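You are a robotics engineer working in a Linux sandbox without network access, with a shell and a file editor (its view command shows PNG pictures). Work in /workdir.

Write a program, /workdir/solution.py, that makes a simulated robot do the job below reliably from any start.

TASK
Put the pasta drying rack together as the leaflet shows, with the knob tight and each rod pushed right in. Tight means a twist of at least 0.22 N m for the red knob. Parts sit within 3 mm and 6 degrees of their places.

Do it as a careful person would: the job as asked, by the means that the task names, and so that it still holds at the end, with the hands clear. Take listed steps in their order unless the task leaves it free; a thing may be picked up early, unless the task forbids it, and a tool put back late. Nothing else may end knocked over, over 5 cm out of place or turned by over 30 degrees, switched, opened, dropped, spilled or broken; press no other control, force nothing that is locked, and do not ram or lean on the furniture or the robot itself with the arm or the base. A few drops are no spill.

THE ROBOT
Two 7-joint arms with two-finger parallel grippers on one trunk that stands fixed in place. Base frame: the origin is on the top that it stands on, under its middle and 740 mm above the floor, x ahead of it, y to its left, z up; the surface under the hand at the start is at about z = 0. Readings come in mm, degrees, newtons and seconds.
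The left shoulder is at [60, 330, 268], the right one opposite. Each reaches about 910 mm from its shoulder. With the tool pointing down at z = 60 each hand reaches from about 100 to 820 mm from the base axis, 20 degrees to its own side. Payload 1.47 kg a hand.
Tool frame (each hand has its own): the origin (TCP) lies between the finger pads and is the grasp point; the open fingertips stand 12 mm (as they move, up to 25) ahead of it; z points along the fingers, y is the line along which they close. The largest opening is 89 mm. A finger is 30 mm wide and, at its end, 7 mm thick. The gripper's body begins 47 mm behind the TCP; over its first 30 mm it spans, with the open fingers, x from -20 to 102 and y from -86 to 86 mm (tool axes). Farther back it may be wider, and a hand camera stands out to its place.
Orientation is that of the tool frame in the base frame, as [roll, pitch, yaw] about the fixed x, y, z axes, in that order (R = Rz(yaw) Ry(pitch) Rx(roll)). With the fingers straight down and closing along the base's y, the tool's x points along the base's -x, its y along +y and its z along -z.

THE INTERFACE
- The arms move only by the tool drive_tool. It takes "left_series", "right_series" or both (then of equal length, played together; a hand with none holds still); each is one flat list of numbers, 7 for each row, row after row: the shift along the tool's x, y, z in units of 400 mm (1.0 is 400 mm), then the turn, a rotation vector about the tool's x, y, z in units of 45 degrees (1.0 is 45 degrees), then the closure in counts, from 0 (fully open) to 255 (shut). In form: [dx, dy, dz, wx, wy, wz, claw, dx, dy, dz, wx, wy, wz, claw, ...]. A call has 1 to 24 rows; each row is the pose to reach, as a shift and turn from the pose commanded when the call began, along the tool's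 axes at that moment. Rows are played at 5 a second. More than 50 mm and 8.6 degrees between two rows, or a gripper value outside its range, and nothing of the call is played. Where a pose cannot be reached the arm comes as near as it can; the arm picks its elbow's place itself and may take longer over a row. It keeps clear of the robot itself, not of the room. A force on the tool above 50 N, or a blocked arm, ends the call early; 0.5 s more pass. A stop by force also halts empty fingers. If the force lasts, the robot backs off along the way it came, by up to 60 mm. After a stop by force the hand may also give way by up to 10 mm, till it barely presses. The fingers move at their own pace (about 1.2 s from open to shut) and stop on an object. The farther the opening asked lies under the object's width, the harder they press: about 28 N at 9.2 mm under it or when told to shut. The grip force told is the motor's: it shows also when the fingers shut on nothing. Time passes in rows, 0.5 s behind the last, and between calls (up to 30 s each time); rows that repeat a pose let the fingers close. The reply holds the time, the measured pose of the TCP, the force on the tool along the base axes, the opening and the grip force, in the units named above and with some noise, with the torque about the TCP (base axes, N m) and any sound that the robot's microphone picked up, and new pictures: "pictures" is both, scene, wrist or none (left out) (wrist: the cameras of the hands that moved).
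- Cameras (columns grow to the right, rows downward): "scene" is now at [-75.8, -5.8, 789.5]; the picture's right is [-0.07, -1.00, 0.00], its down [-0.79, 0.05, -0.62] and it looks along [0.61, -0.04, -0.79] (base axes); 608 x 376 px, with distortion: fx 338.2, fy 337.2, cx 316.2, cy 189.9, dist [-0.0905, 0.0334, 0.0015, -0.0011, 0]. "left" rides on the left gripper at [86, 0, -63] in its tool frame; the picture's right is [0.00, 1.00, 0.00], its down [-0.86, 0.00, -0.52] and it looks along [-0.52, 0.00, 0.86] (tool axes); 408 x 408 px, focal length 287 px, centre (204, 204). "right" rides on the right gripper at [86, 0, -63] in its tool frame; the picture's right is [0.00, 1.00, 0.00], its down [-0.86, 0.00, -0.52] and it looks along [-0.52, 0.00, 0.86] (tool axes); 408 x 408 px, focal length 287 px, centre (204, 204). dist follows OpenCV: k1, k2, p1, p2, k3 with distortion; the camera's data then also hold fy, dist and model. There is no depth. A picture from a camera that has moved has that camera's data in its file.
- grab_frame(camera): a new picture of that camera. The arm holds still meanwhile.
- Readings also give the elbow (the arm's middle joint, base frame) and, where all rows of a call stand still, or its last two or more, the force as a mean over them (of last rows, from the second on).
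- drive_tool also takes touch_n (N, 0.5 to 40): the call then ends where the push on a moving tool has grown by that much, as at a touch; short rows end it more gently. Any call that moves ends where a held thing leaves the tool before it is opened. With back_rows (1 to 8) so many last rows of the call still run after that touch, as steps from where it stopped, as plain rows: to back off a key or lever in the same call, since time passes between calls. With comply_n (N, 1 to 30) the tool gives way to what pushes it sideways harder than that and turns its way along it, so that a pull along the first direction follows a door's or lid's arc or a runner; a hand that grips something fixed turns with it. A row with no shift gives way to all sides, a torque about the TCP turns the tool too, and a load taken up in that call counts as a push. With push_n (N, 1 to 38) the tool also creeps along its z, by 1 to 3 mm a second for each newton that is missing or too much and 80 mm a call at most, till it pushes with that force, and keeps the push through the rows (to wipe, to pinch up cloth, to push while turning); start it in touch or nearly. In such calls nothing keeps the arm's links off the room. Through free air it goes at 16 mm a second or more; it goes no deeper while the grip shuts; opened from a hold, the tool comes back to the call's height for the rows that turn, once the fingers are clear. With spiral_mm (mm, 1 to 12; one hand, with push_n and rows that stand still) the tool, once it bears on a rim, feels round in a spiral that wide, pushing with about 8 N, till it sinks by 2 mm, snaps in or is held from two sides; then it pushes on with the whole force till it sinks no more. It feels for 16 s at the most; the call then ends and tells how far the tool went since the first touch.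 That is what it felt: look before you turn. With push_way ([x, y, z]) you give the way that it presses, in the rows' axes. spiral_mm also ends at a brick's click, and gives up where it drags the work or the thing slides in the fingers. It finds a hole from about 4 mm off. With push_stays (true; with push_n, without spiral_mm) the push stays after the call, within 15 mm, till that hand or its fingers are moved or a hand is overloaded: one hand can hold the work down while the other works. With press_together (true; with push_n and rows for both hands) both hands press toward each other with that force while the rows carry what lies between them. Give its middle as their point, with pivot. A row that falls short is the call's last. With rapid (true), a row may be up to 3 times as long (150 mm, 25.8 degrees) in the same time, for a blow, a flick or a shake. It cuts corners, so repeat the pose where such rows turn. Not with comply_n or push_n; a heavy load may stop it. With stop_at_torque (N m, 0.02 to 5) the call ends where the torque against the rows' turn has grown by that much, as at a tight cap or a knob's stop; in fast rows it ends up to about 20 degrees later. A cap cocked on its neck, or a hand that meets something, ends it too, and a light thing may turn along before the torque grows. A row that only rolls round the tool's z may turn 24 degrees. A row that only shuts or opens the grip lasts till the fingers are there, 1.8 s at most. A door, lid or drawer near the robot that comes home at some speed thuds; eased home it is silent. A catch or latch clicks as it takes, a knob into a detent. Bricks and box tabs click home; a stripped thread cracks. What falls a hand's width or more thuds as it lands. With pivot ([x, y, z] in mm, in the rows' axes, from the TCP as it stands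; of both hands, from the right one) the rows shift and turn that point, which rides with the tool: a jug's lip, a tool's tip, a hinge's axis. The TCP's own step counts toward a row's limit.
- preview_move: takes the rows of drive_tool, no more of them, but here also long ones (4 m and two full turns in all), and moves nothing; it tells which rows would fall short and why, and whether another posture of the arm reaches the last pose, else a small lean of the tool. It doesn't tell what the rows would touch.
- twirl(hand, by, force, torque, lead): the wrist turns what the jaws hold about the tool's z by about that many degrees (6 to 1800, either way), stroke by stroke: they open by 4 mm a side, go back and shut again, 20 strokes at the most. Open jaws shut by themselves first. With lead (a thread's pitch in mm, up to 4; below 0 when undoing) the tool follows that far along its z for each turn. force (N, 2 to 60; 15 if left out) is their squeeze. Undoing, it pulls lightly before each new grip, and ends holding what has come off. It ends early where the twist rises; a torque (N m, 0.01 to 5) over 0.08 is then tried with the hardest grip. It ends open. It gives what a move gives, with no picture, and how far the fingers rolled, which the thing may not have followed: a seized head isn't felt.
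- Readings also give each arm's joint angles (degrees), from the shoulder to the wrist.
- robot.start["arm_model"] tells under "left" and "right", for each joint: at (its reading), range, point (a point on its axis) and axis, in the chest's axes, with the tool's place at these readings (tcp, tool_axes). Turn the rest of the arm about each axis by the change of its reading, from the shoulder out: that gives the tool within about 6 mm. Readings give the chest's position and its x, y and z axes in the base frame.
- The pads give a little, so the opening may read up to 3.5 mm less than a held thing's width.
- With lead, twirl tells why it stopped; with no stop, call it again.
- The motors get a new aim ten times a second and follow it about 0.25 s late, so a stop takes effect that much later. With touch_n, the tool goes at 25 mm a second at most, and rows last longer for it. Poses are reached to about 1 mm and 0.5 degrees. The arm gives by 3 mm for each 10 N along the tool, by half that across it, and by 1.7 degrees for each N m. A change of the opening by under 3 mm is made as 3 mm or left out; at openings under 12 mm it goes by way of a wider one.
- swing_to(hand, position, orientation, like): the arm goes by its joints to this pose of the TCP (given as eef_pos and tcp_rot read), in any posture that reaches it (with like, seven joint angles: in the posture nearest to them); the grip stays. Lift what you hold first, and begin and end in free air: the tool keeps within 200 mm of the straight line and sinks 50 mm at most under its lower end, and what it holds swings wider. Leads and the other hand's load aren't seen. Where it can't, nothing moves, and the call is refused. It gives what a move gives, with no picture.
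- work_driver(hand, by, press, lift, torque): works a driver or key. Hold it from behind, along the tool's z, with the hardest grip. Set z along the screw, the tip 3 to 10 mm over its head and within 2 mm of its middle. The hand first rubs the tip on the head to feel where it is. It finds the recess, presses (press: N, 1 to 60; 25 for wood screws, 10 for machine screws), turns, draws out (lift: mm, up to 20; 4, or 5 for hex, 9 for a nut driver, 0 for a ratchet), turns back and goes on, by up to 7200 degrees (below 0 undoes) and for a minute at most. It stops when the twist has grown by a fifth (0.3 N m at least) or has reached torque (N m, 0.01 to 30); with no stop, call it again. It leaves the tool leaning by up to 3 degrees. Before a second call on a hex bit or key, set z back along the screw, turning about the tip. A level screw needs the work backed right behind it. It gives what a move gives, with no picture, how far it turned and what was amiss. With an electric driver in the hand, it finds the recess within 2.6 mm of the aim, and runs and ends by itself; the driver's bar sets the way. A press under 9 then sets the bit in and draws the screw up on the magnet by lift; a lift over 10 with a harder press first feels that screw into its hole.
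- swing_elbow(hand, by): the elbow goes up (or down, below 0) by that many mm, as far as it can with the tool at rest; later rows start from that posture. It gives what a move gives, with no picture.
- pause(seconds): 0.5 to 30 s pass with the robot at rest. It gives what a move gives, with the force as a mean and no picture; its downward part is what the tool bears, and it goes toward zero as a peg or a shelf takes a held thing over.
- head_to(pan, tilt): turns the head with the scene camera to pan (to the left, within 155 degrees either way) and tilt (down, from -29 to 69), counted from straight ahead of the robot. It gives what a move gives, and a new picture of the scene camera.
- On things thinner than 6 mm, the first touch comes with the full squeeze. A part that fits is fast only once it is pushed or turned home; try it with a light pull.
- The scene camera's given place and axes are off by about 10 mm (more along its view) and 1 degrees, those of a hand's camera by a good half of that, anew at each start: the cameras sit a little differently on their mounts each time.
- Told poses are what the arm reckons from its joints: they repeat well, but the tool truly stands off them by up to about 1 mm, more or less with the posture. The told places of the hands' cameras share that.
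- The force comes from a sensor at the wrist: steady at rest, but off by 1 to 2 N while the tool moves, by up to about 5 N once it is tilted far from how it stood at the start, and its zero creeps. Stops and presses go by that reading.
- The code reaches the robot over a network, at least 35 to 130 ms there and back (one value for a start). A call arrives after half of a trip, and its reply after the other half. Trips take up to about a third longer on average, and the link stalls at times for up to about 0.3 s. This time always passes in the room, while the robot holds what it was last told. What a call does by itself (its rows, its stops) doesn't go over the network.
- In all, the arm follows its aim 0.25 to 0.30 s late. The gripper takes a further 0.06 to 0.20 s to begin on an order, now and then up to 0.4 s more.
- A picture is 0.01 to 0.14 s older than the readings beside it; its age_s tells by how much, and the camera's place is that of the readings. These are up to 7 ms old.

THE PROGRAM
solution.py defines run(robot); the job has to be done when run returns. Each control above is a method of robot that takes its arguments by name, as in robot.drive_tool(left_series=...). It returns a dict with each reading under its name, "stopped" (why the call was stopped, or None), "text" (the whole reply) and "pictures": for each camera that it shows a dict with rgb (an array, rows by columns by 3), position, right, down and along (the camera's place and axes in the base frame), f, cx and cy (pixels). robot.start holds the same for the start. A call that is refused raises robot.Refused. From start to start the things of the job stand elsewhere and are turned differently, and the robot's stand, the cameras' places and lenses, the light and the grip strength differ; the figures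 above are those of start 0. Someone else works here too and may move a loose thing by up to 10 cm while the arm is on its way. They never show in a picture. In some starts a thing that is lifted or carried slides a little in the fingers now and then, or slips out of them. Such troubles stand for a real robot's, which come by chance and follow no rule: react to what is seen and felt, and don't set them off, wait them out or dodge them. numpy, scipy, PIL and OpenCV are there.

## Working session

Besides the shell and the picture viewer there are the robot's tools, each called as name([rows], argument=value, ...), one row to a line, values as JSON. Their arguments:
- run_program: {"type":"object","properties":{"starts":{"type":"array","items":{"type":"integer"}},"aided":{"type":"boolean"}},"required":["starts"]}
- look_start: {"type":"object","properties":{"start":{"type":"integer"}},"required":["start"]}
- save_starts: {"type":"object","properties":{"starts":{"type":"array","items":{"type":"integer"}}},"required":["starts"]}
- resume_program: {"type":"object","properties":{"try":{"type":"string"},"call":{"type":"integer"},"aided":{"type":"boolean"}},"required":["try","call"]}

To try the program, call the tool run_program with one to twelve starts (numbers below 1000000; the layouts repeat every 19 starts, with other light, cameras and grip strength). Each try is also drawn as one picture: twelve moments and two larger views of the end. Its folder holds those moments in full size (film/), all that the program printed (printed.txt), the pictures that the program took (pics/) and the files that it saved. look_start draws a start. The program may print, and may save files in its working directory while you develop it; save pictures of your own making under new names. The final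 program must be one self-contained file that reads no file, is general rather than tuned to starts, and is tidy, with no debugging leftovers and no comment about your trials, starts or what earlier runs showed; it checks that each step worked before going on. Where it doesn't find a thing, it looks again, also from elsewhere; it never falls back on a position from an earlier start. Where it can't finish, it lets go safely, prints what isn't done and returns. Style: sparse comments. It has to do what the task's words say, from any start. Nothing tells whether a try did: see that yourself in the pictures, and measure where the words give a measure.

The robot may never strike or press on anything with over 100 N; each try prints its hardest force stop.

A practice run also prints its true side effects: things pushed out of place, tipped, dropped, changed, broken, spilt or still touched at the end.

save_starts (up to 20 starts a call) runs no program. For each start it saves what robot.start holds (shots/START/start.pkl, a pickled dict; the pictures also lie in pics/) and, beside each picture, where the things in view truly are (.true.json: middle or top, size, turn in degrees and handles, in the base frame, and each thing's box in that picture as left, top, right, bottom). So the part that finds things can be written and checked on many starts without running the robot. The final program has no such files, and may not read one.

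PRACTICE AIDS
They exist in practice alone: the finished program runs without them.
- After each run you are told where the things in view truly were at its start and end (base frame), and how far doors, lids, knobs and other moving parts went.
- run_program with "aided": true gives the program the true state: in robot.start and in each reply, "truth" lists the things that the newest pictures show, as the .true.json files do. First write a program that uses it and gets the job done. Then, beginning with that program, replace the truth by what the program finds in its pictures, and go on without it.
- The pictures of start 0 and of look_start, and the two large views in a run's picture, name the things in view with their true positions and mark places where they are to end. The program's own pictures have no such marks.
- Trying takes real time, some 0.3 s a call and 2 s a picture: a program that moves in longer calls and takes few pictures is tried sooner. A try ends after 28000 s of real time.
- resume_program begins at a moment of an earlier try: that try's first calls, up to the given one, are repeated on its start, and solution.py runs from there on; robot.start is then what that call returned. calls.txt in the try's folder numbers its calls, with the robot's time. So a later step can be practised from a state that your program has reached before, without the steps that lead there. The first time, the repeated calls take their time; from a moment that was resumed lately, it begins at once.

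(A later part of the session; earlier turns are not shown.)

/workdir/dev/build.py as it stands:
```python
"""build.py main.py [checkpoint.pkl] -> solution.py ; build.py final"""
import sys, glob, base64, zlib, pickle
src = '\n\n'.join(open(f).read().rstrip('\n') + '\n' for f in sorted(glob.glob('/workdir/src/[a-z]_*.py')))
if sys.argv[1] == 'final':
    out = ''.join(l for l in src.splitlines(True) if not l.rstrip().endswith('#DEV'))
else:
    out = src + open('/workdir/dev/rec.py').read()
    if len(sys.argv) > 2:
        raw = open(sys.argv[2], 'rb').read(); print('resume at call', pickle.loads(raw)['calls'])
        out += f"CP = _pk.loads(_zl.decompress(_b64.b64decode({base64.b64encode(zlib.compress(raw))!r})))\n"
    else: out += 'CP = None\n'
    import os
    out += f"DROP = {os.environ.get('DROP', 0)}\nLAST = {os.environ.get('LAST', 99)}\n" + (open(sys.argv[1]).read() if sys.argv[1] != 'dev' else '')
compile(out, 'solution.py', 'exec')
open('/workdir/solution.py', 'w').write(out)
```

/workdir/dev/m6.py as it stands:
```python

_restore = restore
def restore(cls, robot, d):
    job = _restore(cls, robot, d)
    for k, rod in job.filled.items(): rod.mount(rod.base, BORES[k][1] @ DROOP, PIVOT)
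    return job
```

```bash
cd /workdir; cat src/i_handle.py; cat src/f_parts.py
```

```text
# ---------------------------------------------------------------- taking and placing

HOVER = 65.0
IN_HAND, SLID = (1.5, 0.5, 1.5, 1.0, 2.5, 1.5), (5, 0.7, 5, 1.5, 9, 2)
RACK_DOUBT = (2.5, 2.5, 0.8, 0.3, 0.3, 2)
Way = namedtuple('Way', 'cost grasp track lying')


class Handler(Survey):
    """Takes parts, carries them and feels them into their places."""

    @property
    def rack(self):
        """The mounted parts but for the rods, each after its base."""
        return [part for part in self.parts.values() if part.seat is not None and part not in self.rods]

    def reach_costs(self, arm, part, grasps, seats, away):
        """For each grasp, the least cost of holding the part at one of the seats and away from it."""
        tools = [seat @ g.T for g in grasps for seat in seats]
        room = arm.room(gripper_balls(grasps[0].width + 8, grasps[0].width), [part], [])
        costs = np.full(len(grasps), np.inf)
        for cost, k, _ in arm.postures([[shift(*away) @ T, T] for T in tools], np.zeros(len(tools)), room, 1.0, 0)[::-1]:
            costs[k // len(seats)] = cost
        return costs

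    def ways_to_take(self, arm, part, seats, away):
        """The ways of taking the part so that it can be brought to a seat, best first."""
        ways = []
        for kind in dict.fromkeys((g.opening, g.width) for g in part.grasps):
            picks = [(g, part.T @ flip) for g in part.grasps for flip in part.flips]
            picks = [(g, T) for g, T in picks if (g.opening, g.width) == kind and (T @ g.T)[2, 2] < -0.3]
            if not picks or (ways and self.dither < 3):
                continue
            routes = [[T @ g.T @ shift(z=-HOVER), T @ g.T, shift(z=40) @ T @ g.T] for g, T in picks]
            options = arm.postures(routes, [g.cost for g, _ in picks], arm.room(gripper_balls(*kind), [part], []), 1.0, 0.5)
            numbers = list(dict.fromkeys(k for _, k, _ in options))[:40]
            if numbers:
                later = dict(zip(numbers, self.reach_costs(arm, part, [picks[k][0] for k in numbers], seats, away)))
                ways += [Way(cost + later[k], picks[k][0], track, picks[k][1]) for cost, k, track in options if later.get(k, np.inf) < np.inf]
        return sorted(ways, key=lambda way: way.cost)

    def take(self, choices, seats, away):
        """Picks up a part by the best of the choices (arm, part), a fallen part first. Returns the arm."""
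        for arm in self.arms.values():
            if arm.load:
                return arm
        plans = [(arm, part, self.ways_to_take(arm, part, seats, away)) for arm, part in choices]
        plans = [plan for plan in plans if plan[2]]
        if not plans:
            raise Failed(f'the {choices[0][1].name} cannot be reached')
        arm, part, ways = min(plans, key=lambda p: (p[1].origin is None, p[2][0].cost + p[0].distance(p[1]) / 100))
        arm.make_room(ways)
        arm.open_to(ways[0].grasp.opening)
        way = arm.follow(ways)
        grasp, part.T = way.grasp, way.lying
        if grasp.opening != ways[0].grasp.opening:
            arm.open_to(grasp.opening)
        score = locate([self.look(arm.hand)], part, (1.5, 1.5, 0.6, 1, 1, 2), self.bodies, tries=600)
        note(f'take {part.name}: {arm.hand} cost {way.cost:.1f} w{grasp.width} tilt {180 - lean(arm.T):.0f} seen {score:.2f}', gap(part.T, way.lying))  #DEV
        if score < self.enough:
            raise self.lose(part)
        goal = part.T @ grasp.T
        arm.drive(goal @ shift(z=-45))
        blocked = arm.drive(goal, 5, touch_n=5) and apart(arm.T, goal)[0] > 2.5
        if blocked or not self.still_there(arm, part):
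            note('touched on the way', blocked, gap(arm.T, goal))  #DEV
            arm.drive(goal @ shift(z=-HOVER))
            raise self.lose(part)
        if grasp.grazing:
            arm.slide(-5 * EZ, 1, touch_n=3)
            note(' grazed', bool(self.state['stopped']), gap(arm.T, goal), arm.force)  #DEV
            if arm.force[2] > 10:
                arm.slide(2.5 * EZ)
        arm.open_to(0)
        part.origin, part.T, part.hand, part.held_width = part.T, inv(arm.T) @ part.T, arm.hand, grasp.width
        arm.check_hold()
        arm.slide(40 * EZ, 10)
        if self.see_load(arm, [self.look(arm.hand)]) < self.enough - 0.05:
            arm.slide(-40 * EZ, 5, touch_n=4)
            arm.let_go()
            raise self.lose(part)
        return arm

    def still_there(self, arm, part):
        """Whether the part lies between the open fingers as planned."""
        planned = part.T
        score = locate([self.look(arm.hand)], part, (1.2, 1.2, 0.6, 1, 1, 1.5), self.bodies, tries=400)
        note(f' between the fingers {score:.2f}', gap(part.T, planned))  #DEV
        return score > self.enough - 0.05 and apart(part.T, planned)[0] < 5

    def see_load(self, arm, views):
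        """Finds the held part in the fingers, where it may have slid. Returns the share of its edges found."""
        part, before, found = arm.load, arm.load.T, []
        for doubt, tries, toll in ((IN_HAND, 1000, 0), (SLID, 5000, 0.05)):
            part.T = before
            found.append((locate(views, part, doubt, self.bodies, tries=tries) - toll, part.T))
        score, part.T = max(found, key=lambda f: f[0])
        note(f' width {arm.width} in hand {found[0][0]:.2f} {found[1][0]:.2f}', gap(part.T, before))  #DEV
        return score

    def bring(self, arm, seats, heights):
        """Carries the part to above the seat that suits the arm best. Returns that seat's number and the postures."""
        routes = [[shift(z=z) @ seat @ inv(arm.load.T) for z in heights] for seat in seats]
        room = arm.room(gripper_balls(arm.width + 8, arm.width), other=[])
        options = arm.postures(routes, np.zeros(len(routes)), room, -1.0)
        arm.make_room(options)
        return arm.follow(options)[1:]

    def put_down(self, arm, places):
        part = arm.load
        place = places[self.bring(arm, places, (45, 3))[0]]
        self.see_load(arm, [self.look(arm.hand)])
        if not arm.drive(shift(z=12) @ place @ inv(part.T), 6, touch_n=5):
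            arm.slide(-18 * EZ, 2, touch_n=3)
        note(' put down', gap(part.at(self.tools), place))  #DEV
        arm.let_go()

    def blurs(self, arm, poses, track, spot, axis, also=()):
        """For each pose of this arm: how unsure the offset of the other hand's load from the axis would be left.

        The pictures from that pose, from the poses in `also` and from the other hand count."""
        holder, across = arm.other, np.eye(3) - np.outer(axis, axis)
        groups = [holder.load], [b for b in self.rack if np.linalg.norm(apply(b.T, b.shape.middle) - spot) < b.shape.radius + 50]
        tools = {**self.tools, holder.hand: holder.chain.tcp(track[1])[0]}

        def sharpness(hand, T):
            sight = Sight(HAND_LENS, T @ HAND_CAMERA, hand, {**tools, hand: T}, *self.screens(hand, {**tools, hand: T}, False))
            return np.array([sum(sight.sharpness(b, self.bodies, spot) for b in group) for group in groups])

        known = sharpness(holder.hand, tools[holder.hand]) + sum(sharpness(arm.hand, T) for T in also) + 0.2 * np.eye(3)
        return [np.trace(across @ np.linalg.inv(known + sharpness(arm.hand, T)).sum(0)) for T in poses]

    def watch(self, arm, spot, track, axis=EZ, also=()):
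        """Brings this arm's camera to where it best shows the other's load at the spot."""
        slants = [(tilt, roll) for tilt in (12, 30, 50, 70) for roll in (0, 180)] + [(85, 0)]
        ways = [(distance, azimuth, *slant) for distance in (180, 250) for azimuth in range(0, 360, 20) for slant in slants]
        poses = [gaze(spot, *way) for way in ways]
        arm.open_to(OPEN)
        options = arm.postures([[T] for T in poses], np.zeros(len(ways)), arm.room(other=track), 10, 0.3)[:300]
        numbers = list({option[1] for option in options})
        blur = dict(zip(numbers, self.blurs(arm, [poses[k] for k in numbers], track, spot, axis, also)))
        arm.follow(sorted(options, key=lambda option: option[0] + 4 * np.log(blur[option[1]])))
        k = min(numbers, key=lambda k: sum(apart(poses[k], arm.T)))  #DEV
        note(f' watch {ways[k]} blur {np.sqrt(blur[k]):.2f}')  #DEV

    def both(self, arm):
        return [self.look(arm.hand), self.look(arm.other.hand)]

    def measure(self, views, extra=None):
        """Fits the rack, and any extra bodies (body: doubt), to the views. Returns the supports.

        The fit starts once from the told cameras and once from where each view by itself shows the rack."""
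        foot, rack, results = self.rack[0], {part: part.play for part in self.rack}, []
        doubts, slacks = {**rack, **(extra or {})}, [(0.25, 0.08)] + [(1.0, 0.15)] * (len(views) - 1)
        before = {b: b.T for b in doubts}  #DEV
        places, level = {part: part.place for part in rack}, {foot: upright(*foot.T[:3, 3], heading(foot.T[:3, 0]))}
        moves = [foot.T @ inv(hunt([view], foot, RACK_DOUBT, self.bodies, 1500, 1, self.rack[1:])[0]) for view in views]
        for cameras in ([view.camera for view in views], [move @ view.camera for move, view in zip(moves, views)]):
            for part, place in places.items():
                part.place = place
            shares, visible = np.array(list(fit(views, rack, self.bodies, slacks, (4, 3), level, starts=cameras).values())).T
            results.append((shares @ visible / max(visible.sum(), 1), cameras, {part: part.place for part in rack}))
        score, cameras, places = max(results, key=lambda result: result[0])
        for part, place in places.items():
            part.place = place
        found = fit(views, doubts, self.bodies, slacks, (4, 3, 2), level, starts=cameras)
        note(f'   {"/".join(f"{r[0]:.2f}" for r in results)}/{visible.sum():.0f}:', ' '.join(f'{b.name[:4]} {found[b].share:.2f}' for b in doubts), *[gap(b.T, before[b]) for b in (self.rack[-1], *(extra or ()))][:3])  #DEV
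        if score <= 0.42:
            raise Failed('the rack is not where it was')
        return found

    def line_up(self, arm, goal, earlier=()):
        """Brings the held part to the pose that `goal` gives for the rack as last seen, looking again after each move."""
        part, score = arm.load, 0
        for _ in range(5):
            views = [*self.both(arm), *earlier]
            if support(views, part, self.bodies).share < max(score - 0.15, 0.3) or not score:
                if self.see_load(arm, views) < self.enough - 0.12:
                    self.put_down(arm, [part.origin])
                    raise self.lose(part)
            score = self.measure(views, {part: IN_HAND})[part].share
            if apart(goal(), part.at(self.tools))[0] < 1.8:
                break
            arm.drive(goal() @ inv(part.T), 10)

    def feel_in(self, arm, mouth, point, depth, fit_within, push, dabs):
        """Dabs the held part round the pose where it begins to engage, along its z, till it sinks in by the depth."""
        goal, out, steady = mouth @ inv(arm.load.T), mouth[:3, 2], arm.other.T
        point = apply(arm.load.T, point)
        places = np.mgrid[-3:3.1:0.2, -3:3.1:0.2].reshape(2, -1).T @ mouth[:3, :2].T
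        belief = 1 / (1 + (places ** 2).sum(1) / 1.5) ** 2
        near = np.exp(-((places[:, None] - places) ** 2).sum(2) / 0.4)
        scale = fit_within / 0.6
        for _ in range(dabs):
            arm.settle(shift(*(scale * places[(near @ belief).argmax()] + 3 * out)) @ goal, out, point, fit_within / 2)
            aim = apply(arm.T, point) - apply(goal, point)
            if not arm.slide(-(3 + depth) * out, 1.4, touch_n=push):
                return True
            reached = (apply(arm.T, point) - apply(goal, point)) @ out
            note(f'  dab at {reached:.1f}', np.cross(out, np.cross(aim, out)), arm.force, gap(arm.other.T, steady)[:3])  #DEV
            if reached < -1.2 - depth / 4:
                return True
            belief *= 1 - 0.9 * np.exp(-(np.cross(places - aim / scale, out) ** 2).sum(1) ** 2 / 0.2)
            arm.slide(max(4 - reached, 4) * out)
            if apart(arm.other.T, steady)[0] > 1:
                arm.other.drive(steady)
        arm.slide(15 * out, 10)
        return False

    def team_up(self, arm, options, holds, costs, skip, sweeps=(0,)):
        """The arm goes to its best option that leaves the other a hold on the rack while its wrist rolls by the sweeps.

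        Returns the option's number and postures, and the other arm's options."""
        aide, post, plans = arm.other, self.parts['post'], []
        routes = [[post.T @ g.T @ shift(z=-HOVER), post.T @ g.T] for g in holds]
        tool = gripper_balls(holds[0].opening, holds[0].width)
        for cost, k, track in options:
            if len(plans) < 8 and sum(plan[1] == k for plan in plans) < 2:
                taken = [q + sweep * np.eye(7)[6] for q in track for sweep in sweeps]
                helps = aide.postures(routes, costs, aide.room(tool, skip, taken), 5, 0.3)
                if helps:
                    plans.append((cost + helps[0][0], k, track, helps))
        plans.sort(key=lambda plan: plan[0])
        arm.make_room(plans)
        return arm.follow(plans)[1:]

    def take_hold(self, arm, options, holds, earlier):
        """Grips the rack by one of the holds. The earlier view helps to find it."""
        post = self.parts['post']
        arm.open_to(holds[0].opening)
        hold = holds[arm.follow(options)[1]]
        note(' team', arm.other.T[:3, 2], 'aide', arm.T[:3, 2], f'{heading(arm.T[:3, 0]):.0f}')  #DEV
        self.measure([self.look(arm.hand), earlier])
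        stopped = arm.drive(post.T @ hold.T, 5, touch_n=4)
        if not stopped:
            arm.settle(post.T @ hold.T, -arm.T[:3, 2], within=0.5)
            arm.open_to(0)
        note(' hold', stopped, arm.width, arm.force)  #DEV
        if stopped or abs(arm.width - hold.width) > 4:
            arm.let_go()
            raise Failed('the rack could not be held')

    # -------- after a mishap

    def view_rack(self):
        free = [arm for arm in self.arms.values() if not arm.load]
        spot, views = apply(self.rack[0].T, (0, 0, 150 if len(self.rack) > 2 else 20)), []
        for arm, aside in zip(free * 2, (50, 50 if len(free) > 1 else 125)):
            views += self.look_at(arm, spot, 320, around(self.ahead - arm.chain.side * aside), (55, 40, 70))
        return views

    def find_rack(self):
        """Looks at the rack from two sides, and searches for it if it has moved. Returns the views."""
        foot, old, views = self.rack[0], self.rack[0].T, self.view_rack()
        try:
            self.measure(views)
        except Failed:
            foot.T = old
            self.find_again(foot)
            foot.T = min((foot.T @ spin for spin in spins(4)), key=lambda T: apart(T, old)[1])
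            views = self.view_rack()
            self.measure(views)
        return views

    def find_part(self, part, views):
        """Looks for a lost part in or over the seat that it was meant for, and on the table."""
        last, best = part.T, (0.45, None)
        if part.aim and np.linalg.norm((last - part.aim[0].T @ part.aim[1])[:3, 3]) < part.aim[2] + 70:
            base, seat, run = part.aim
            for z in np.arange(0, run + 4, 8):
                part.T = base.T @ seat @ shift(z=z)
                score = locate(views, part, (2, 2, 3, 3, 3, 3 if part in self.rods else 25), self.bodies, [(1, 0.15)] * len(views), 2000)
                best = max(best, (score, part.T), key=lambda b: b[0])
            note(f'{part.name} on the rack {best[0]:.2f}', *([] if best[1] is None else [gap(best[1], base.T @ seat)]))  #DEV
        if best[0] < 0.68:
            try:
                part.T = last
                return self.find_again(part)
            except Failed:
                if best[1] is None:
                    raise
        part.T = best[1]
        self.add(part)

    def recover(self):
        for arm in self.arms.values():
            if not arm.load and arm.claw == 255:
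                arm.let_go()
        views = self.find_rack() if self.rack else []
        for part in self.parts.values():
            if part not in self.bodies:
                self.find_part(part, views)
# ---------------------------------------------------------------- finding the parts

class Part(Body):
    """A part of the rack. Its rests are the ways it may lie: (pose on the floor, period of yaw, doubt in its lean).

    It looks the same when turned by one of its twins, or turned over by one of its flips.
    Its aim is the base and seat that it is meant for, and how far out of that seat it can stick."""

    def __init__(self, name, shape, colour, rests, twins, grasps, flips=()):
        super().__init__(name, shape)
        self.colour, self.rests, self.twins, self.grasps = colour, rests, twins, grasps
        self.flips = [np.eye(4), *flips]
        self.slender = name == 'post' or name.startswith('rod')
        self.play = self.origin = self.held_width = self.aim = None


def resting(shape, R=np.eye(4), period=360, lean_doubt=1.0, lift=0.0):
    skin = apply(R, shape.skin)
    return shift(*-apply(R, shape.middle)[:2], lift - skin[:, 2].min()) @ R, period, lean_doubt


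def spins(n):
    return [turn(EZ, 360 * k / n) for k in range(n)]


def make_parts():
    side, parts = turn(EY, 90), []
    for name in ('notched foot', 'arched foot'):
        s = foot_shape(name == 'notched foot')
        rests = [resting(s, period=180, lean_doubt=lean_doubt, lift=lift) for lean_doubt, lift in ((1, 0), (4, 4), (8, 16))]
        parts.append(Part(name, s, 'pale', rests, spins(2), foot_grasps()))
    s = post_shape()
    rests = [resting(s, side, lift=9), resting(s, side, lean_doubt=3), resting(s, side, lean_doubt=8, lift=14)]
    parts.append(Part('post', s, 'pale', rests, spins(4), post_grasps()))
    for name, first_bore in FIRST_BORE.items():
        s = hub_shape(first_bore)
        rests = [resting(s, period=90, lean_doubt=10), resting(s, side, lean_doubt=8), resting(s, turn(EY, 180), 90, 10)]
        parts.append(Part(name, s, name[:4], rests, spins(4), hub_grasps()))
    s = collar_shape()
    rests = [resting(s, period=90, lean_doubt=3), resting(s, turn(EY, 30), lean_doubt=10),
             resting(s, turn(EY, 30) @ turn(EZ, 45), lean_doubt=10), resting(s, side, 180, 20)]
    parts.append(Part('collar', s, 'red', rests, spins(4), collar_grasps(), [shift(z=COLLAR_H) @ turn(EX, 180)]))
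    s = washer_shape()
    rests = [resting(s, period=1, lift=8), resting(s, period=1, lean_doubt=8)]
    parts.append(Part('washer', s, 'pale', rests, spins(12), washer_grasps()))
    s = knob_shape()
    rests = [resting(s, period=1, lean_doubt=2), resting(s, turn(EY, 70), lean_doubt=12), resting(s, turn(EY, 180), 1, 15)]
    parts.append(Part('knob', s, 'red', rests, spins(12), knob_grasps()))
    s = rod_shape()
    rests = [resting(s, side, 180, lean_doubt, lift) for lean_doubt, lift in ((1, 12), (3, 0), (7, 8), (8, 22))]
    parts += [Part(f'rod {k + 1}', s, 'pale', rests, spins(12), rod_grasps(), [turn(EX, 180)]) for k in range(8)]
    return parts


def colour_of(views, body, scenery):
    tints = [tint for tint in (view.tint(body, scenery) for view in views) if tint is not None]
    if not tints:
        return None
    red, yellow, light = np.median(tints, 0)
    return 'red' if red - yellow > 0.2 else 'dark' if light < -0.34 and red - yellow > -0.1 else 'pale'


def best_views(views, body, scenery, n):
    """The views that show most of the body, and largest."""
    middle = apply(body.T, body.shape.middle)
    worth = [view.edges(body, scenery)[2].sum() / np.linalg.norm(view.camera[:3, 3] - middle) for view in views]
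    return [views[k] for k in np.argsort(worth)[::-1][:n] if worth[k] > 0.3 * max(worth)]


def overlaps(body, others):
    points = apply(body.T, body.shape.middle + 0.6 * (body.shape.skin[::7] - body.shape.middle))
    for other in others:
        if other is not body and not other.hand:
            local = apply(inv(other.T), points)
            inside = sum((local @ faces[:, :3].T - faces[:, 3]).max(1) < 0 for faces in other.shape.solids)
            if (inside > 0).mean() > 0.3:
                return True
    return False


def runs_on(views, part, scenery):
    """Whether the edges go on past a slender part's ends, as those of a tray or the leaflet do."""
    if not part.slender:
        return False
    T, shown = part.T, []
    for k in (-1, 1, 0):
        part.T = T @ shift(z=k * part.shape.radius)
        share, visible = support(views, part, scenery)
        shown.append(np.array([share, share * visible]))
    return any((beyond > 0.72 * shown[2]).all() for beyond in shown[:2])


def search(part, views, ground, scenery, slack=(0.7, 0.12), keep=8, sure=0.74, least=0.6):
    """Looks for the part all over the ground. Sets its pose and returns the support, or 0 if it isn't there."""
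    old, best, others = part.T, (least, None), [b for b in scenery if b is not part]
    for rest, period, lean_doubt in part.rests:
        for _, part.T in ground.scan(part.shape, rest, period, keep):
            near = best_views(views, part, others, 3)
            if overlaps(part, others) or colour_of(near, part, others) != part.colour:
                continue
            slide = 2 + lean_doubt / 4
            doubt = (slide, slide, slide, lean_doubt, lean_doubt, 3 + lean_doubt)
            score = locate(near, part, doubt, others, [slack] * len(near), int(200 * lean_doubt))
            if score > best[0] and not overlaps(part, others) and not runs_on(near, part, others):
                best = score, part.T
            if best[0] > sure:
                break
        if best[0] > sure:
            break
    part.T = old if best[1] is None else best[1]
    return 0 if best[1] is None else best[0]
```

```bash
cd /workdir/dev; mkdir -p ../bak/ctx11a; cp ../src/*.py ../bak/ctx11a/; python3 build.py m6.py ../runs/038_start51/cp_19.pkl; tail -12 ../runs/038_start51/notes.txt | cut -c1-220; cat ../src/g_grasp.py; ls ../runs/039_start51 | head -30
```

```text
resume at call 726
[726 v225] == 19 making sure that all rods are right in t=1510 real=3219 cpu=339 rss=278
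[731 v227]    0.74/0.74/914: notc 0.80 arch 0.79 post 0.74 pale 0.80 dark 0.72 coll 0.75 wash 0.72 knob 0.58 [ 0.84 -0.34  0.08  0.11  0.25 -0.17]
[731 v227]    0.77/0.77/894: notc 0.86 arch 0.81 post 0.85 pale 0.80 dark 0.73 coll 0.75 wash 0.72 knob 0.57 rod  0.85 rod  0.84 rod  0.79 rod  0.85 rod  0.83 rod  0.85 rod  0.83 rod  0.71 [-0.23  0.13  0.01 -0.01 -0.03 
[731 v227]  final [ 0.01  2.72  3.61 -0.14  1.48  0.78  1.1  -0.22]
[739 v227]  pressed True span 359.9 [array([ 0.7,  2.5, -1.7]), array([-0.4, -1.2,  0.3])]
[748 v229]    0.77/0.77/922: notc 0.87 arch 0.80 post 0.84 pale 0.80 dark 0.73 coll 0.71 wash 0.73 knob 0.57 [ 0.19  0.31  0.07 -0.04 -0.06 -0.51]
[748 v229]    0.77/0.77/924: notc 0.87 arch 0.81 post 0.85 pale 0.80 dark 0.72 coll 0.71 wash 0.73 knob 0.56 rod  0.86 rod  0.85 rod  0.79 rod  0.81 rod  0.83 rod  0.90 rod  0.74 rod  0.69 [-0.18  0.13  0.05 -0.02 -0.01 
[748 v229]  final [-0.13  2.43  3.51 -0.11  0.9   0.74  0.9   0.84]
[757 v229]  pressed True span 361.6 [array([ 1.2,  0.8, -0.8]), array([-1.4,  0.3,  0.2])]
[767 v231]    0.76/0.76/929: notc 0.86 arch 0.80 post 0.81 pale 0.80 dark 0.73 coll 0.72 wash 0.72 knob 0.58 [ 0.37  0.06  0.08  0.06  0.13 -0.85]
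[767 v231]    0.76/0.76/927: notc 0.87 arch 0.80 post 0.82 pale 0.80 dark 0.72 coll 0.71 wash 0.73 knob 0.58 rod  0.84 rod  0.85 rod  0.78 rod  0.83 rod  0.83 rod  0.88 rod  0.75 rod  0.65 [-0.22  0.05  0.05 -0.01 -0.02 
[767 v231]  final [-0.04  2.59  2.92 -0.3   0.87  0.59  0.97  0.85]
# ---------------------------------------------------------------- grasps

# A part's grasps come in kinds, by opening and width; later kinds serve where the earlier ones don't.
Grasp = namedtuple('Grasp', 'T width opening cost grazing', defaults=[False])


def grip(point, yaw, pitch, beyond, width, opening, cost=0.0):
    """A grasp with the fingertips beyond a point of the part. The camera's side heads along yaw and is raised by pitch."""
    T = shift(*point) @ turn(EZ, yaw) @ turn(EY, -pitch) @ turn(EX, 180) @ shift(z=beyond - finger_tip(width))
    return Grasp(T, width, opening, cost)


def pinch(point, yaw, pitch, below, width, opening, cost=0.0):
    """A grip from above that ends `below` the point. Pitched, it reaches there with the fingers' lower corners."""
    cos, sin = np.cos(np.radians(pitch)), abs(np.sin(np.radians(pitch)))
    tips = apply(turn(EZ, yaw), (np.sign(pitch) * cos * (15 - 2.5 / max(sin, 1 / 6)), 0, 15 * sin - below))
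    return grip(point + tips, yaw, pitch, 0, width, opening, cost + abs(pitch) / 12)


def grazing(point, yaw, pitch, below, width, opening, cost=0.0):
    """A pinch for a thin part that has fallen: the fingers go on down till they touch what it lies on."""
    return pinch(point, yaw, pitch, below, width, opening, cost + 6)._replace(grazing=True)


def sideways(point, pitches, width, opening):
    """Grasps for a round part that has tipped over."""
    return [grip(point, yaw, k * pitch, 8, width, opening, 4 + pitch / 12) for yaw in range(0, 360, 30) for pitch in pitches for k in (1, -1)]


def foot_grasps():
    """Beside the notch, with the camera over the hole."""
    return [pinch((44 * k, 0, 12), 90 + 90 * k, pitch, 8, 44, 62) for k in (1, -1) for pitch in (0, 15, -15, 30, -30)]


def post_grasps():
    """Across two flats of the shaft, slanted so that the post can be stood up."""
    grasps = []
    for height, beyond, opening, toll in ((32, 11, 36, 0), (32, 4, 30, 2), (60, 4, 30, 3)):
        for slant, cost in ((45, 0), (55, 0.3), (65, 1), (80, 3), (100, 5), (120, 6)):
            grasps += [grip((0, 0, POST_SHOULDER + height), yaw, k * slant, beyond, 15.2, opening, cost + toll + (k < 0))
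                       for yaw in range(0, 360, 90) for k in (1, -1)]
    return grasps


def hub_grasps():
    grasps = [pinch((0, 0, 32), yaw, pitch, 5, 34, 56, pitch != 0) for yaw in range(0, 360, 15) for pitch in (0, 25, -25, 40, -40)]
    grasps += [pinch((0, 0, 13), yaw, pitch, 9, 72, OPEN, 4) for yaw in range(0, 360, 30) for pitch in (0, 25, -25, 45, -45)]
    return grasps + sideways((0, 0, 13), (70, 115), 72, OPEN)


def collar_grasps():
    grasps = [pinch((0, 0, 8), yaw, pitch, 5, 34, 56) for yaw in range(0, 360, 15) for pitch in (0, 15, -15, 30, -30, 45)]
    return grasps + sideways((0, 0, 16), (70,), 34, 56)


def washer_grasps():
    grasps = [pinch((0, 0, 0), yaw, pitch, 3, 34, 52) for yaw in range(0, 360, 30) for pitch in (0, 15, -15, 30, -30)]
    return grasps + [grazing((0, 0, 1), yaw, pitch, -1, 34, 44) for yaw in range(0, 360, 30) for pitch in (0, 20, -20, 40)]


def knob_grasps():
    grasps = [pinch((0, 0, 20), yaw, pitch, 9, 34, 56, 2 * (pitch != 0)) for yaw in range(0, 360, 30) for pitch in (0, 25, -25, 45, -45)]
    return grasps + sideways((0, 0, 21), (70, 115), 34, 56)


def rod_grasps():
    """For a rod that lies with its x down: on the half that stays outside, short of the rail, or wherever there is room."""
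    grasps = [pinch((16 - pitch / 3, 0, 0), 0, pitch, 9, 10, 26) for pitch in (0, -20, 20)]
    grasps += [grazing((x, 0, 0), yaw, pitch, 2.5, 10, 22, abs(x - 16) / 15)
               for x in (0, 16, 35, 58) for yaw in (0, 180) for pitch in (0, 20, -20, 40, -40, 60)]
    grasps += [g._replace(T=turn(EX, roll) @ g.T, opening=18) for g in grasps[3:] for roll in (0, 25, -25, 50, -50)]
    return [g._replace(T=turn(EY, -90) @ g.T) for g in grasps]


# The other hand's holds on the rack, in the post's frame: on the pale hub's rim, or over knob, washer and boss.
SIDE_HOLDS = [grip((0, 0, POST_SHOULDER + 13), yaw, pitch, 14, 72, OPEN, cost)
              for yaw in range(0, 360, 20) for pitch, cost in ((85, 0), (70, 0.3), (-85, 0), (-70, 0.3))]
TOP_HOLDS = [grip((0, 0, 258), yaw, pitch, beyond, 34, 56, abs(pitch) / 60)
             for yaw in range(0, 360, 30) for pitch, beyond in ((0, 15), (25, 9.5), (-25, 9.5), (-45, 6))]
# Round the outer end of a rod in its bore.
FORKS = [g._replace(T=turn(EY, -90) @ g.T) for g in (pinch((56, 0, 0), yaw, pitch, 9, 11, 32) for yaw in (0, 180) for pitch in (0, 20, -20, 40))]
calls.txt
film
film.png
log.txt
notes.txt
printed.txt
ref_01.pkl
ref_02.pkl
ref_03.pkl
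ref_04.pkl
ref_05.pkl
ref_06.pkl
ref_07.pkl
ref_08.pkl
ref_09.pkl
ref_10.pkl
ref_11.pkl
ref_12.pkl
ref_13.pkl
ref_14.pkl
ref_15.pkl
ref_16.pkl
ref_17.pkl
ref_18.pkl
ref_19.pkl
ref_20.pkl
ref_21.pkl
solution.py
swings.pkl
```

resume_program(try="038_start51", call=726, aided=true)

```text
start 51: the program ran to its end; ended at 2109 s after 281 calls; force stops 0; side effects: none; picture: runs/040_start51/film.png
truly, at the start (base frame, mm): notched foot middle [465.0, -29.0, 12.0], turned -112.0 degrees; arched foot middle [614.0, -348.0, 22.0], turned 135.0 degrees; rack post middle [654.0, -281.0, 35.0], turned -135.0 degrees; pale hub middle [875.0, -304.0, 29.0], turned 1.0 degrees; drying rod middle [381.0, 229.0, 27.0], turned 45.0 degrees; drying rod middle [354.0, 202.0, 27.0], turned 45.0 degrees; drying rod middle [327.0, 175.0, 27.0], turned 45.0 degrees; drying rod middle [300.0, 148.0, 27.0], turned 45.0 degrees; red collar middle [686.0, -3.0, 14.0], turned -87.0 degrees; dark hub middle [727.0, -228.0, 29.0], turned 135.0 degrees; drying rod middle [273.0, 122.0, 27.0], turned 45.0 degrees; drying rod middle [246.0, 95.0, 27.0], turned 45.0 degrees; drying rod middle [219.0, 68.0, 27.0], turned 45.0 degrees; drying rod middle [192.0, 41.0, 27.0], turned 45.0 degrees; brass washer middle [819.0, -199.0, 19.0], turned 135.0 degrees; red knob middle [755.0, -136.0, 26.0], turned 135.0 degrees
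truly, at the end (base frame, mm): notched foot middle [505.0, 9.0, 12.0], turned -93.0 degrees; arched foot middle [505.0, 9.0, 12.0], turned 177.0 degrees; rack post middle [505.0, 9.0, 135.0], turned 87.0 degrees; pale hub middle [505.0, 9.0, 180.0], turned 89.0 degrees; drying rod middle [507.0, 99.0, 172.0], turned -173.0 degrees; drying rod middle [415.0, 10.0, 172.0], turned -88.0 degrees; drying rod middle [595.0, 8.0, 171.0], turned -99.0 degrees; drying rod middle [443.0, 74.0, 225.0], turned -134.0 degrees; dark hub middle [505.0, 9.0, 234.0], turned 178.0 degrees; drying rod middle [440.0, -52.0, 225.0], turned -46.0 degrees; drying rod middle [570.0, 71.0, 225.0], turned -46.0 degrees; drying rod middle [566.0, -56.0, 225.0], turned -137.0 degrees; drying rod middle [502.0, -81.0, 172.0], turned 7.0 degrees; brass washer middle [505.0, 9.0, 254.0], turned 138.0 degrees; red knob middle [505.0, 9.0, 271.0], turned 175.0 degrees; pasta rack leaflet middle [227.0, -243.0, 133.0], turned 129.0 degrees
The rack is together, with the knob tight and all eight rods pushed in.
```

```bash
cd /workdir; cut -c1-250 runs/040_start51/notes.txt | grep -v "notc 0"
```

```text
[726 v0] == 19 making sure that all rods are right in t=1503 real=2193 cpu=2 rss=86
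[736 v4] MISHAP Failed('the rod 7 is not where it should be') | None | see_rods < inspect < build
[736 v4] == 18 putting in rod 6 t=1525 real=2226 cpu=14 rss=191
[744 v8] find rod 7 at [571.01 -68.38   0.  ] 0.78 [ 536.46 -179.62   15.89] [-0.73  0.68 -0.  ]
[748 v10]  closely 0.80 [ 0.51  0.19  0.45 -0.25  0.25  0.02]
[751 v11] take rod 7: right cost 7.6 w10 tilt 0 seen 0.88 [ 0.19 -0.36 -0.08  0.16  0.14  0.13]
[753 v11] touched on the way True [ 0.74 -0.87 45.14  0.22  0.12  0.15]
[754 v11] MISHAP Failed('the rod 7 is not where it should be') | None | take < insert < fit_rod < build
[754 v11] == 18 putting in rod 6 t=1570 real=2280 cpu=25 rss=191
[763 v15] find rod 7 at [ 537.15 -179.79    0.  ] 0.77 [ 536.83 -179.85   19.84] [-0.73  0.69 -0.01]
[767 v17]  closely 0.79 [ 0.07  0.47 -3.84  0.29 -0.16  0.1 ]
[770 v18] take rod 7: right cost 8.9 w10 tilt 0 seen 0.85 [ 0.57 -0.07  0.02  0.25  0.28  0.22]
[772 v18] touched on the way True [-0.09 -0.52 45.17  0.31  0.04 -0.07]
[773 v18] MISHAP Failed('the rod 7 is not where it should be') | None | take < insert < fit_rod < build
[773 v18] == 18 putting in rod 6 t=1605 real=2329 cpu=36 rss=191
[783 v22] find rod 7 at [ 537.47 -179.45    0.  ] 0.78 [ 536.7  -179.42   15.86] [-0.73  0.68  0.01]
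[787 v24]  closely 0.80 [ 0.32  0.02  0.12  0.1  -0.79 -0.08]
[790 v25] take rod 7: right cost 11.2 w10 tilt 0 seen 0.86 [-0.08 -0.13 -0.13  0.12  0.1   0.1 ]
[792 v25] touched on the way True [ 0.97 -1.02 45.05  0.45  0.07 -0.1 ]
[793 v25] MISHAP Failed('the rod 7 is not where it should be') | None | take < insert < fit_rod < build
[793 v25] == 18 putting in rod 6 t=1650 real=2391 cpu=54 rss=191
[803 v29] find rod 7 at [ 536.94 -179.53    0.  ] 0.78 [ 537.16 -179.38   15.45] [-0.73  0.69 -0.  ]
[807 v31]  closely 0.80 [-0.08  0.03  0.34 -0.18 -0.05 -0.  ]
[810 v32] take rod 7: right cost 8.5 w10 tilt 0 seen 0.82 [-0.15 -0.22  0.15  0.44  0.47  0.14]
[812 v32] touched on the way True [ 0.49 -2.17 42.56  0.49  0.08  0.06]
[813 v32] MISHAP Failed('the rod 7 is not where it should be') | None | take < insert < fit_rod < build
[813 v32] == 18 putting in rod 6 t=1695 real=2450 cpu=73 rss=191
[822 v36] find rod 7 at [ 536.92 -179.58    0.  ] 0.76 [ 536.97 -178.8    25.41] [-0.73  0.68 -0.01]
[826 v38]  closely 0.80 [ 0.21 -0.5  -9.64 -0.22  0.06 -0.05]
[830 v39] take rod 7: right cost 10.2 w10 tilt 1 seen 0.86 [-0.09 -0.2   0.04  0.55  0.59  0.09]
[833 v40]  between the fingers 0.82 [-0.36  0.03  0.06 -0.08 -0.12 -0.12]
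[834 v40]  grazed True [ 0.23  0.6  -2.24  0.2   0.07 -0.07] [-0.6 -0.1  0.3]
[837 v41]  width 9.5 in hand 0.77 0.72 [ 0.22 -0.52 -0.39  0.54  0.21 -0.11]
[842 v41]  watch (250, 80, 12, 0) blur 0.24
[844 v43]  width 9.5 in hand 0.76 0.71 [-0.04 -0.12  0.17  0.14 -0.24 -0.  ]
[846 v43]  team [ 0.35  0.34 -0.87] aide [-0.37 -0.61 -0.71] 59
[850 v44]  hold None 33.5 [ 0.5  0.8 -2.1]
[852 v46]  width 9.5 in hand 0.78 0.73 [ 0.1   0.03  0.45 -0.02  0.05  0.01]
[860 v50]  in True felt -0.2 [-0.21  0.14  0.86] [-0.5 -0.5  0. ]
[861 v50]  drooped False [-0.4 -0.3  0. ]
[865 v52]  rod 0.85
[867 v52]  sits [ 2.95 -0.06  1.04  0.33  2.19 -0.02]
[867 v52] == 19 making sure that all rods are right in t=1817 real=2718 cpu=116 rss=198
[876 v56] MISHAP Failed('the rod 6 is not where it should be') | None | see_rods < inspect < build
[876 v56] == 18 putting in rod 8 t=1830 real=2742 cpu=127 rss=198
[885 v60] find rod 6 at [567.15  72.41   0.  ] 0.82 [342.22  92.34  25.81] [0.07 1.   0.  ]
[892 v62]  closely 0.30 [-5.23 -0.87 -4.86  3.78 -0.33 -4.29]
[898 v64] find rod 6 at [639.33 -99.57  -0.61] 0.76 [616.14 102.95   5.96] [0.95 0.32 0.01]
[903 v66]  closely 0.77 [-0.28 -0.08 -0.14 -0.34  0.51 -0.13]
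[906 v67] take rod 6: left cost 7.6 w10 tilt 0 seen 0.84 [ 0.44 -0.38  0.21 -0.11  0.4   0.05]
[909 v68]  between the fingers 0.83 [-0.18 -0.17 -0.    0.14 -0.45 -0.01]
[910 v68]  grazed True [ 0.41 -0.23 -2.97  0.07  0.02 -0.13] [ 0.2  1.8 -0.7]
[913 v69]  width 9.5 in hand 0.68 0.66 [ 0.11  0.07 -0.64 -0.15 -0.86  0.27]
[917 v69]  watch (180, 60, 12, 180) blur 0.24
[919 v71]  width 9.5 in hand 0.79 0.75 [ 0.3  -0.31 -0.48  0.23  0.25 -0.02]
[923 v71]  team [-0.    0.01 -1.  ] aide [-0.31  0.63 -0.71] -63
[926 v72]  hold None 34.0 [-0.1  0.1 -0.2]
[928 v74]  width 9.5 in hand 0.78 0.73 [ 0.29 -0.35 -0.1   0.28  0.5  -0.01]
[931 v76]  width 9.5 in hand 0.75 0.70 [ 0.27 -0.21 -0.41  0.17 -0.13  0.01]
[940 v78]  in True felt -0.2 [0.14 0.08 0.34] [ 0.5  1.8 -1. ]
[941 v78]  drooped False [ 0.6  1.2 -1.6]
[945 v80]  rod 0.80
[947 v80]  sits [ 2.6  -0.11  0.46 -0.31  2.3  -0.03]
[947 v80] == 19 making sure that all rods are right in t=1976 real=3020 cpu=162 rss=217
[955 v84]  final proud [1.34 1.03 0.93 1.23 1.14 0.74 0.87 0.74] askew [-0.14 -1.6   1.11  0.79  0.2   0.79 -0.36  0.28]
[955 v84]   true proud [1.02 1.06 1.   1.   0.82 0.82 0.14 0.82] askew [-0.43 -2.43  0.57  0.57  1.01  1.01  0.28  1.01] z [-2. -2. -2. -2. -3. -3. -3. -3.] yaw err [-0.02  0.25]
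[958 v85]  straighten rod 2 left 4 [0.18 1.05 1.03]
[965 v85]   fork None 10.5 [-0.1  1.5 -0.9]
[972 v86]  straighten rod 3 left 0 [-0.94  1.2   2.38]
[974 v86]   fork None 10.5 [ 0.   1.4 -0.7]
[981 v87]  straighten rod 5 right 0 [-0.35  0.63  1.12]
[983 v87]   fork None 11.2 [-0.4 -0.1  0. ]
[988 v88]  straighten rod 8 right 0 [ 0.3  -1.66  0.99]
[995 v88]   fork None 11.2 [-0.2 -0.1  0. ]
[1005 v92]  final proud [1.12 0.71 0.9  1.15 1.02 0.65 0.8  0.64] askew [ 0.2  -0.54  0.85  1.09  0.43  0.72 -0.08  0.52]
[1005 v92]   true proud [1.02 1.04 1.   1.   0.82 0.14 0.14 0.82] askew [-0.43 -1.43  0.57  0.57  1.01  0.28  0.28  1.01] z [-2. -2. -2. -3. -3. -3. -3. -3.] yaw err [-0.23  0.06]
```

```bash
cd /workdir/runs/040_start51; awk '/^75[1-4] /,/^XXXX/' log.txt | awk '/^755 /{exit} {print}' | cut -c1-200 | grep -v "^left\|chest\|head"
```

```text
751 grab_frame {'camera': 'right'} v10
taken
752 drive_tool {} v11
t: 1567.8
right_eef_pos: [549.0, -190.7, 84.9]
right_tcp_rot: [-179.9, 0.2, -43.3]
right_contact_force: [-0.4, -0.4, 0.9]
right_ft_torque: [0.06, 0.02, 0.01]
right_width: 22.0
right_finger_force: 0.0
right_joint angles: [20.0, 18.4, -4.4, 118.7, 2.4, 42.9, 57.4]
right_elbow: [195.0, -285.0, 530.0]
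right joints allow a turn about the tool's z of: [150.0, -270.0]
753 drive_tool {'touch_n': 5} v11
t: 1569.0
right_eef_pos: [549.6, -191.6, 83.8]
right_tcp_rot: [-179.9, 0.3, -42.9]
right_contact_force: [0.2, -1.2, 2.1]
right_ft_torque: [0.17, 0.16, 0.04]
right_width: 22.0
right_finger_force: 0.1
right_joint angles: [19.8, 18.7, -4.3, 118.5, 2.5, 43.0, 56.8]
right_elbow: [196.2, -284.9, 528.9]
right joints allow a turn about the tool's z of: [150.0, -270.0]
stopped in row 3 (right hand): the force on the tool changed by as much as was asked; the commanded pose now lies on the row's line, as far along as the tool got
754 drive_tool {} v11
t: 1570.0
right_eef_pos: [547.9, -189.7, 103.0]
right_tcp_rot: [180.0, -0.4, -42.9]
right_contact_force: [-0.4, 0.2, 0.4]
right_ft_torque: [-0.01, -0.02, -0.02]
right_width: 22.0
right_finger_force: 0.0
right_joint angles: [20.5, 16.3, -4.6, 118.3, 1.4, 45.2, 58.1]
right_elbow: [185.2, -287.1, 535.0]
right joints allow a turn about the tool's z of: [120.0, -270.0]
```

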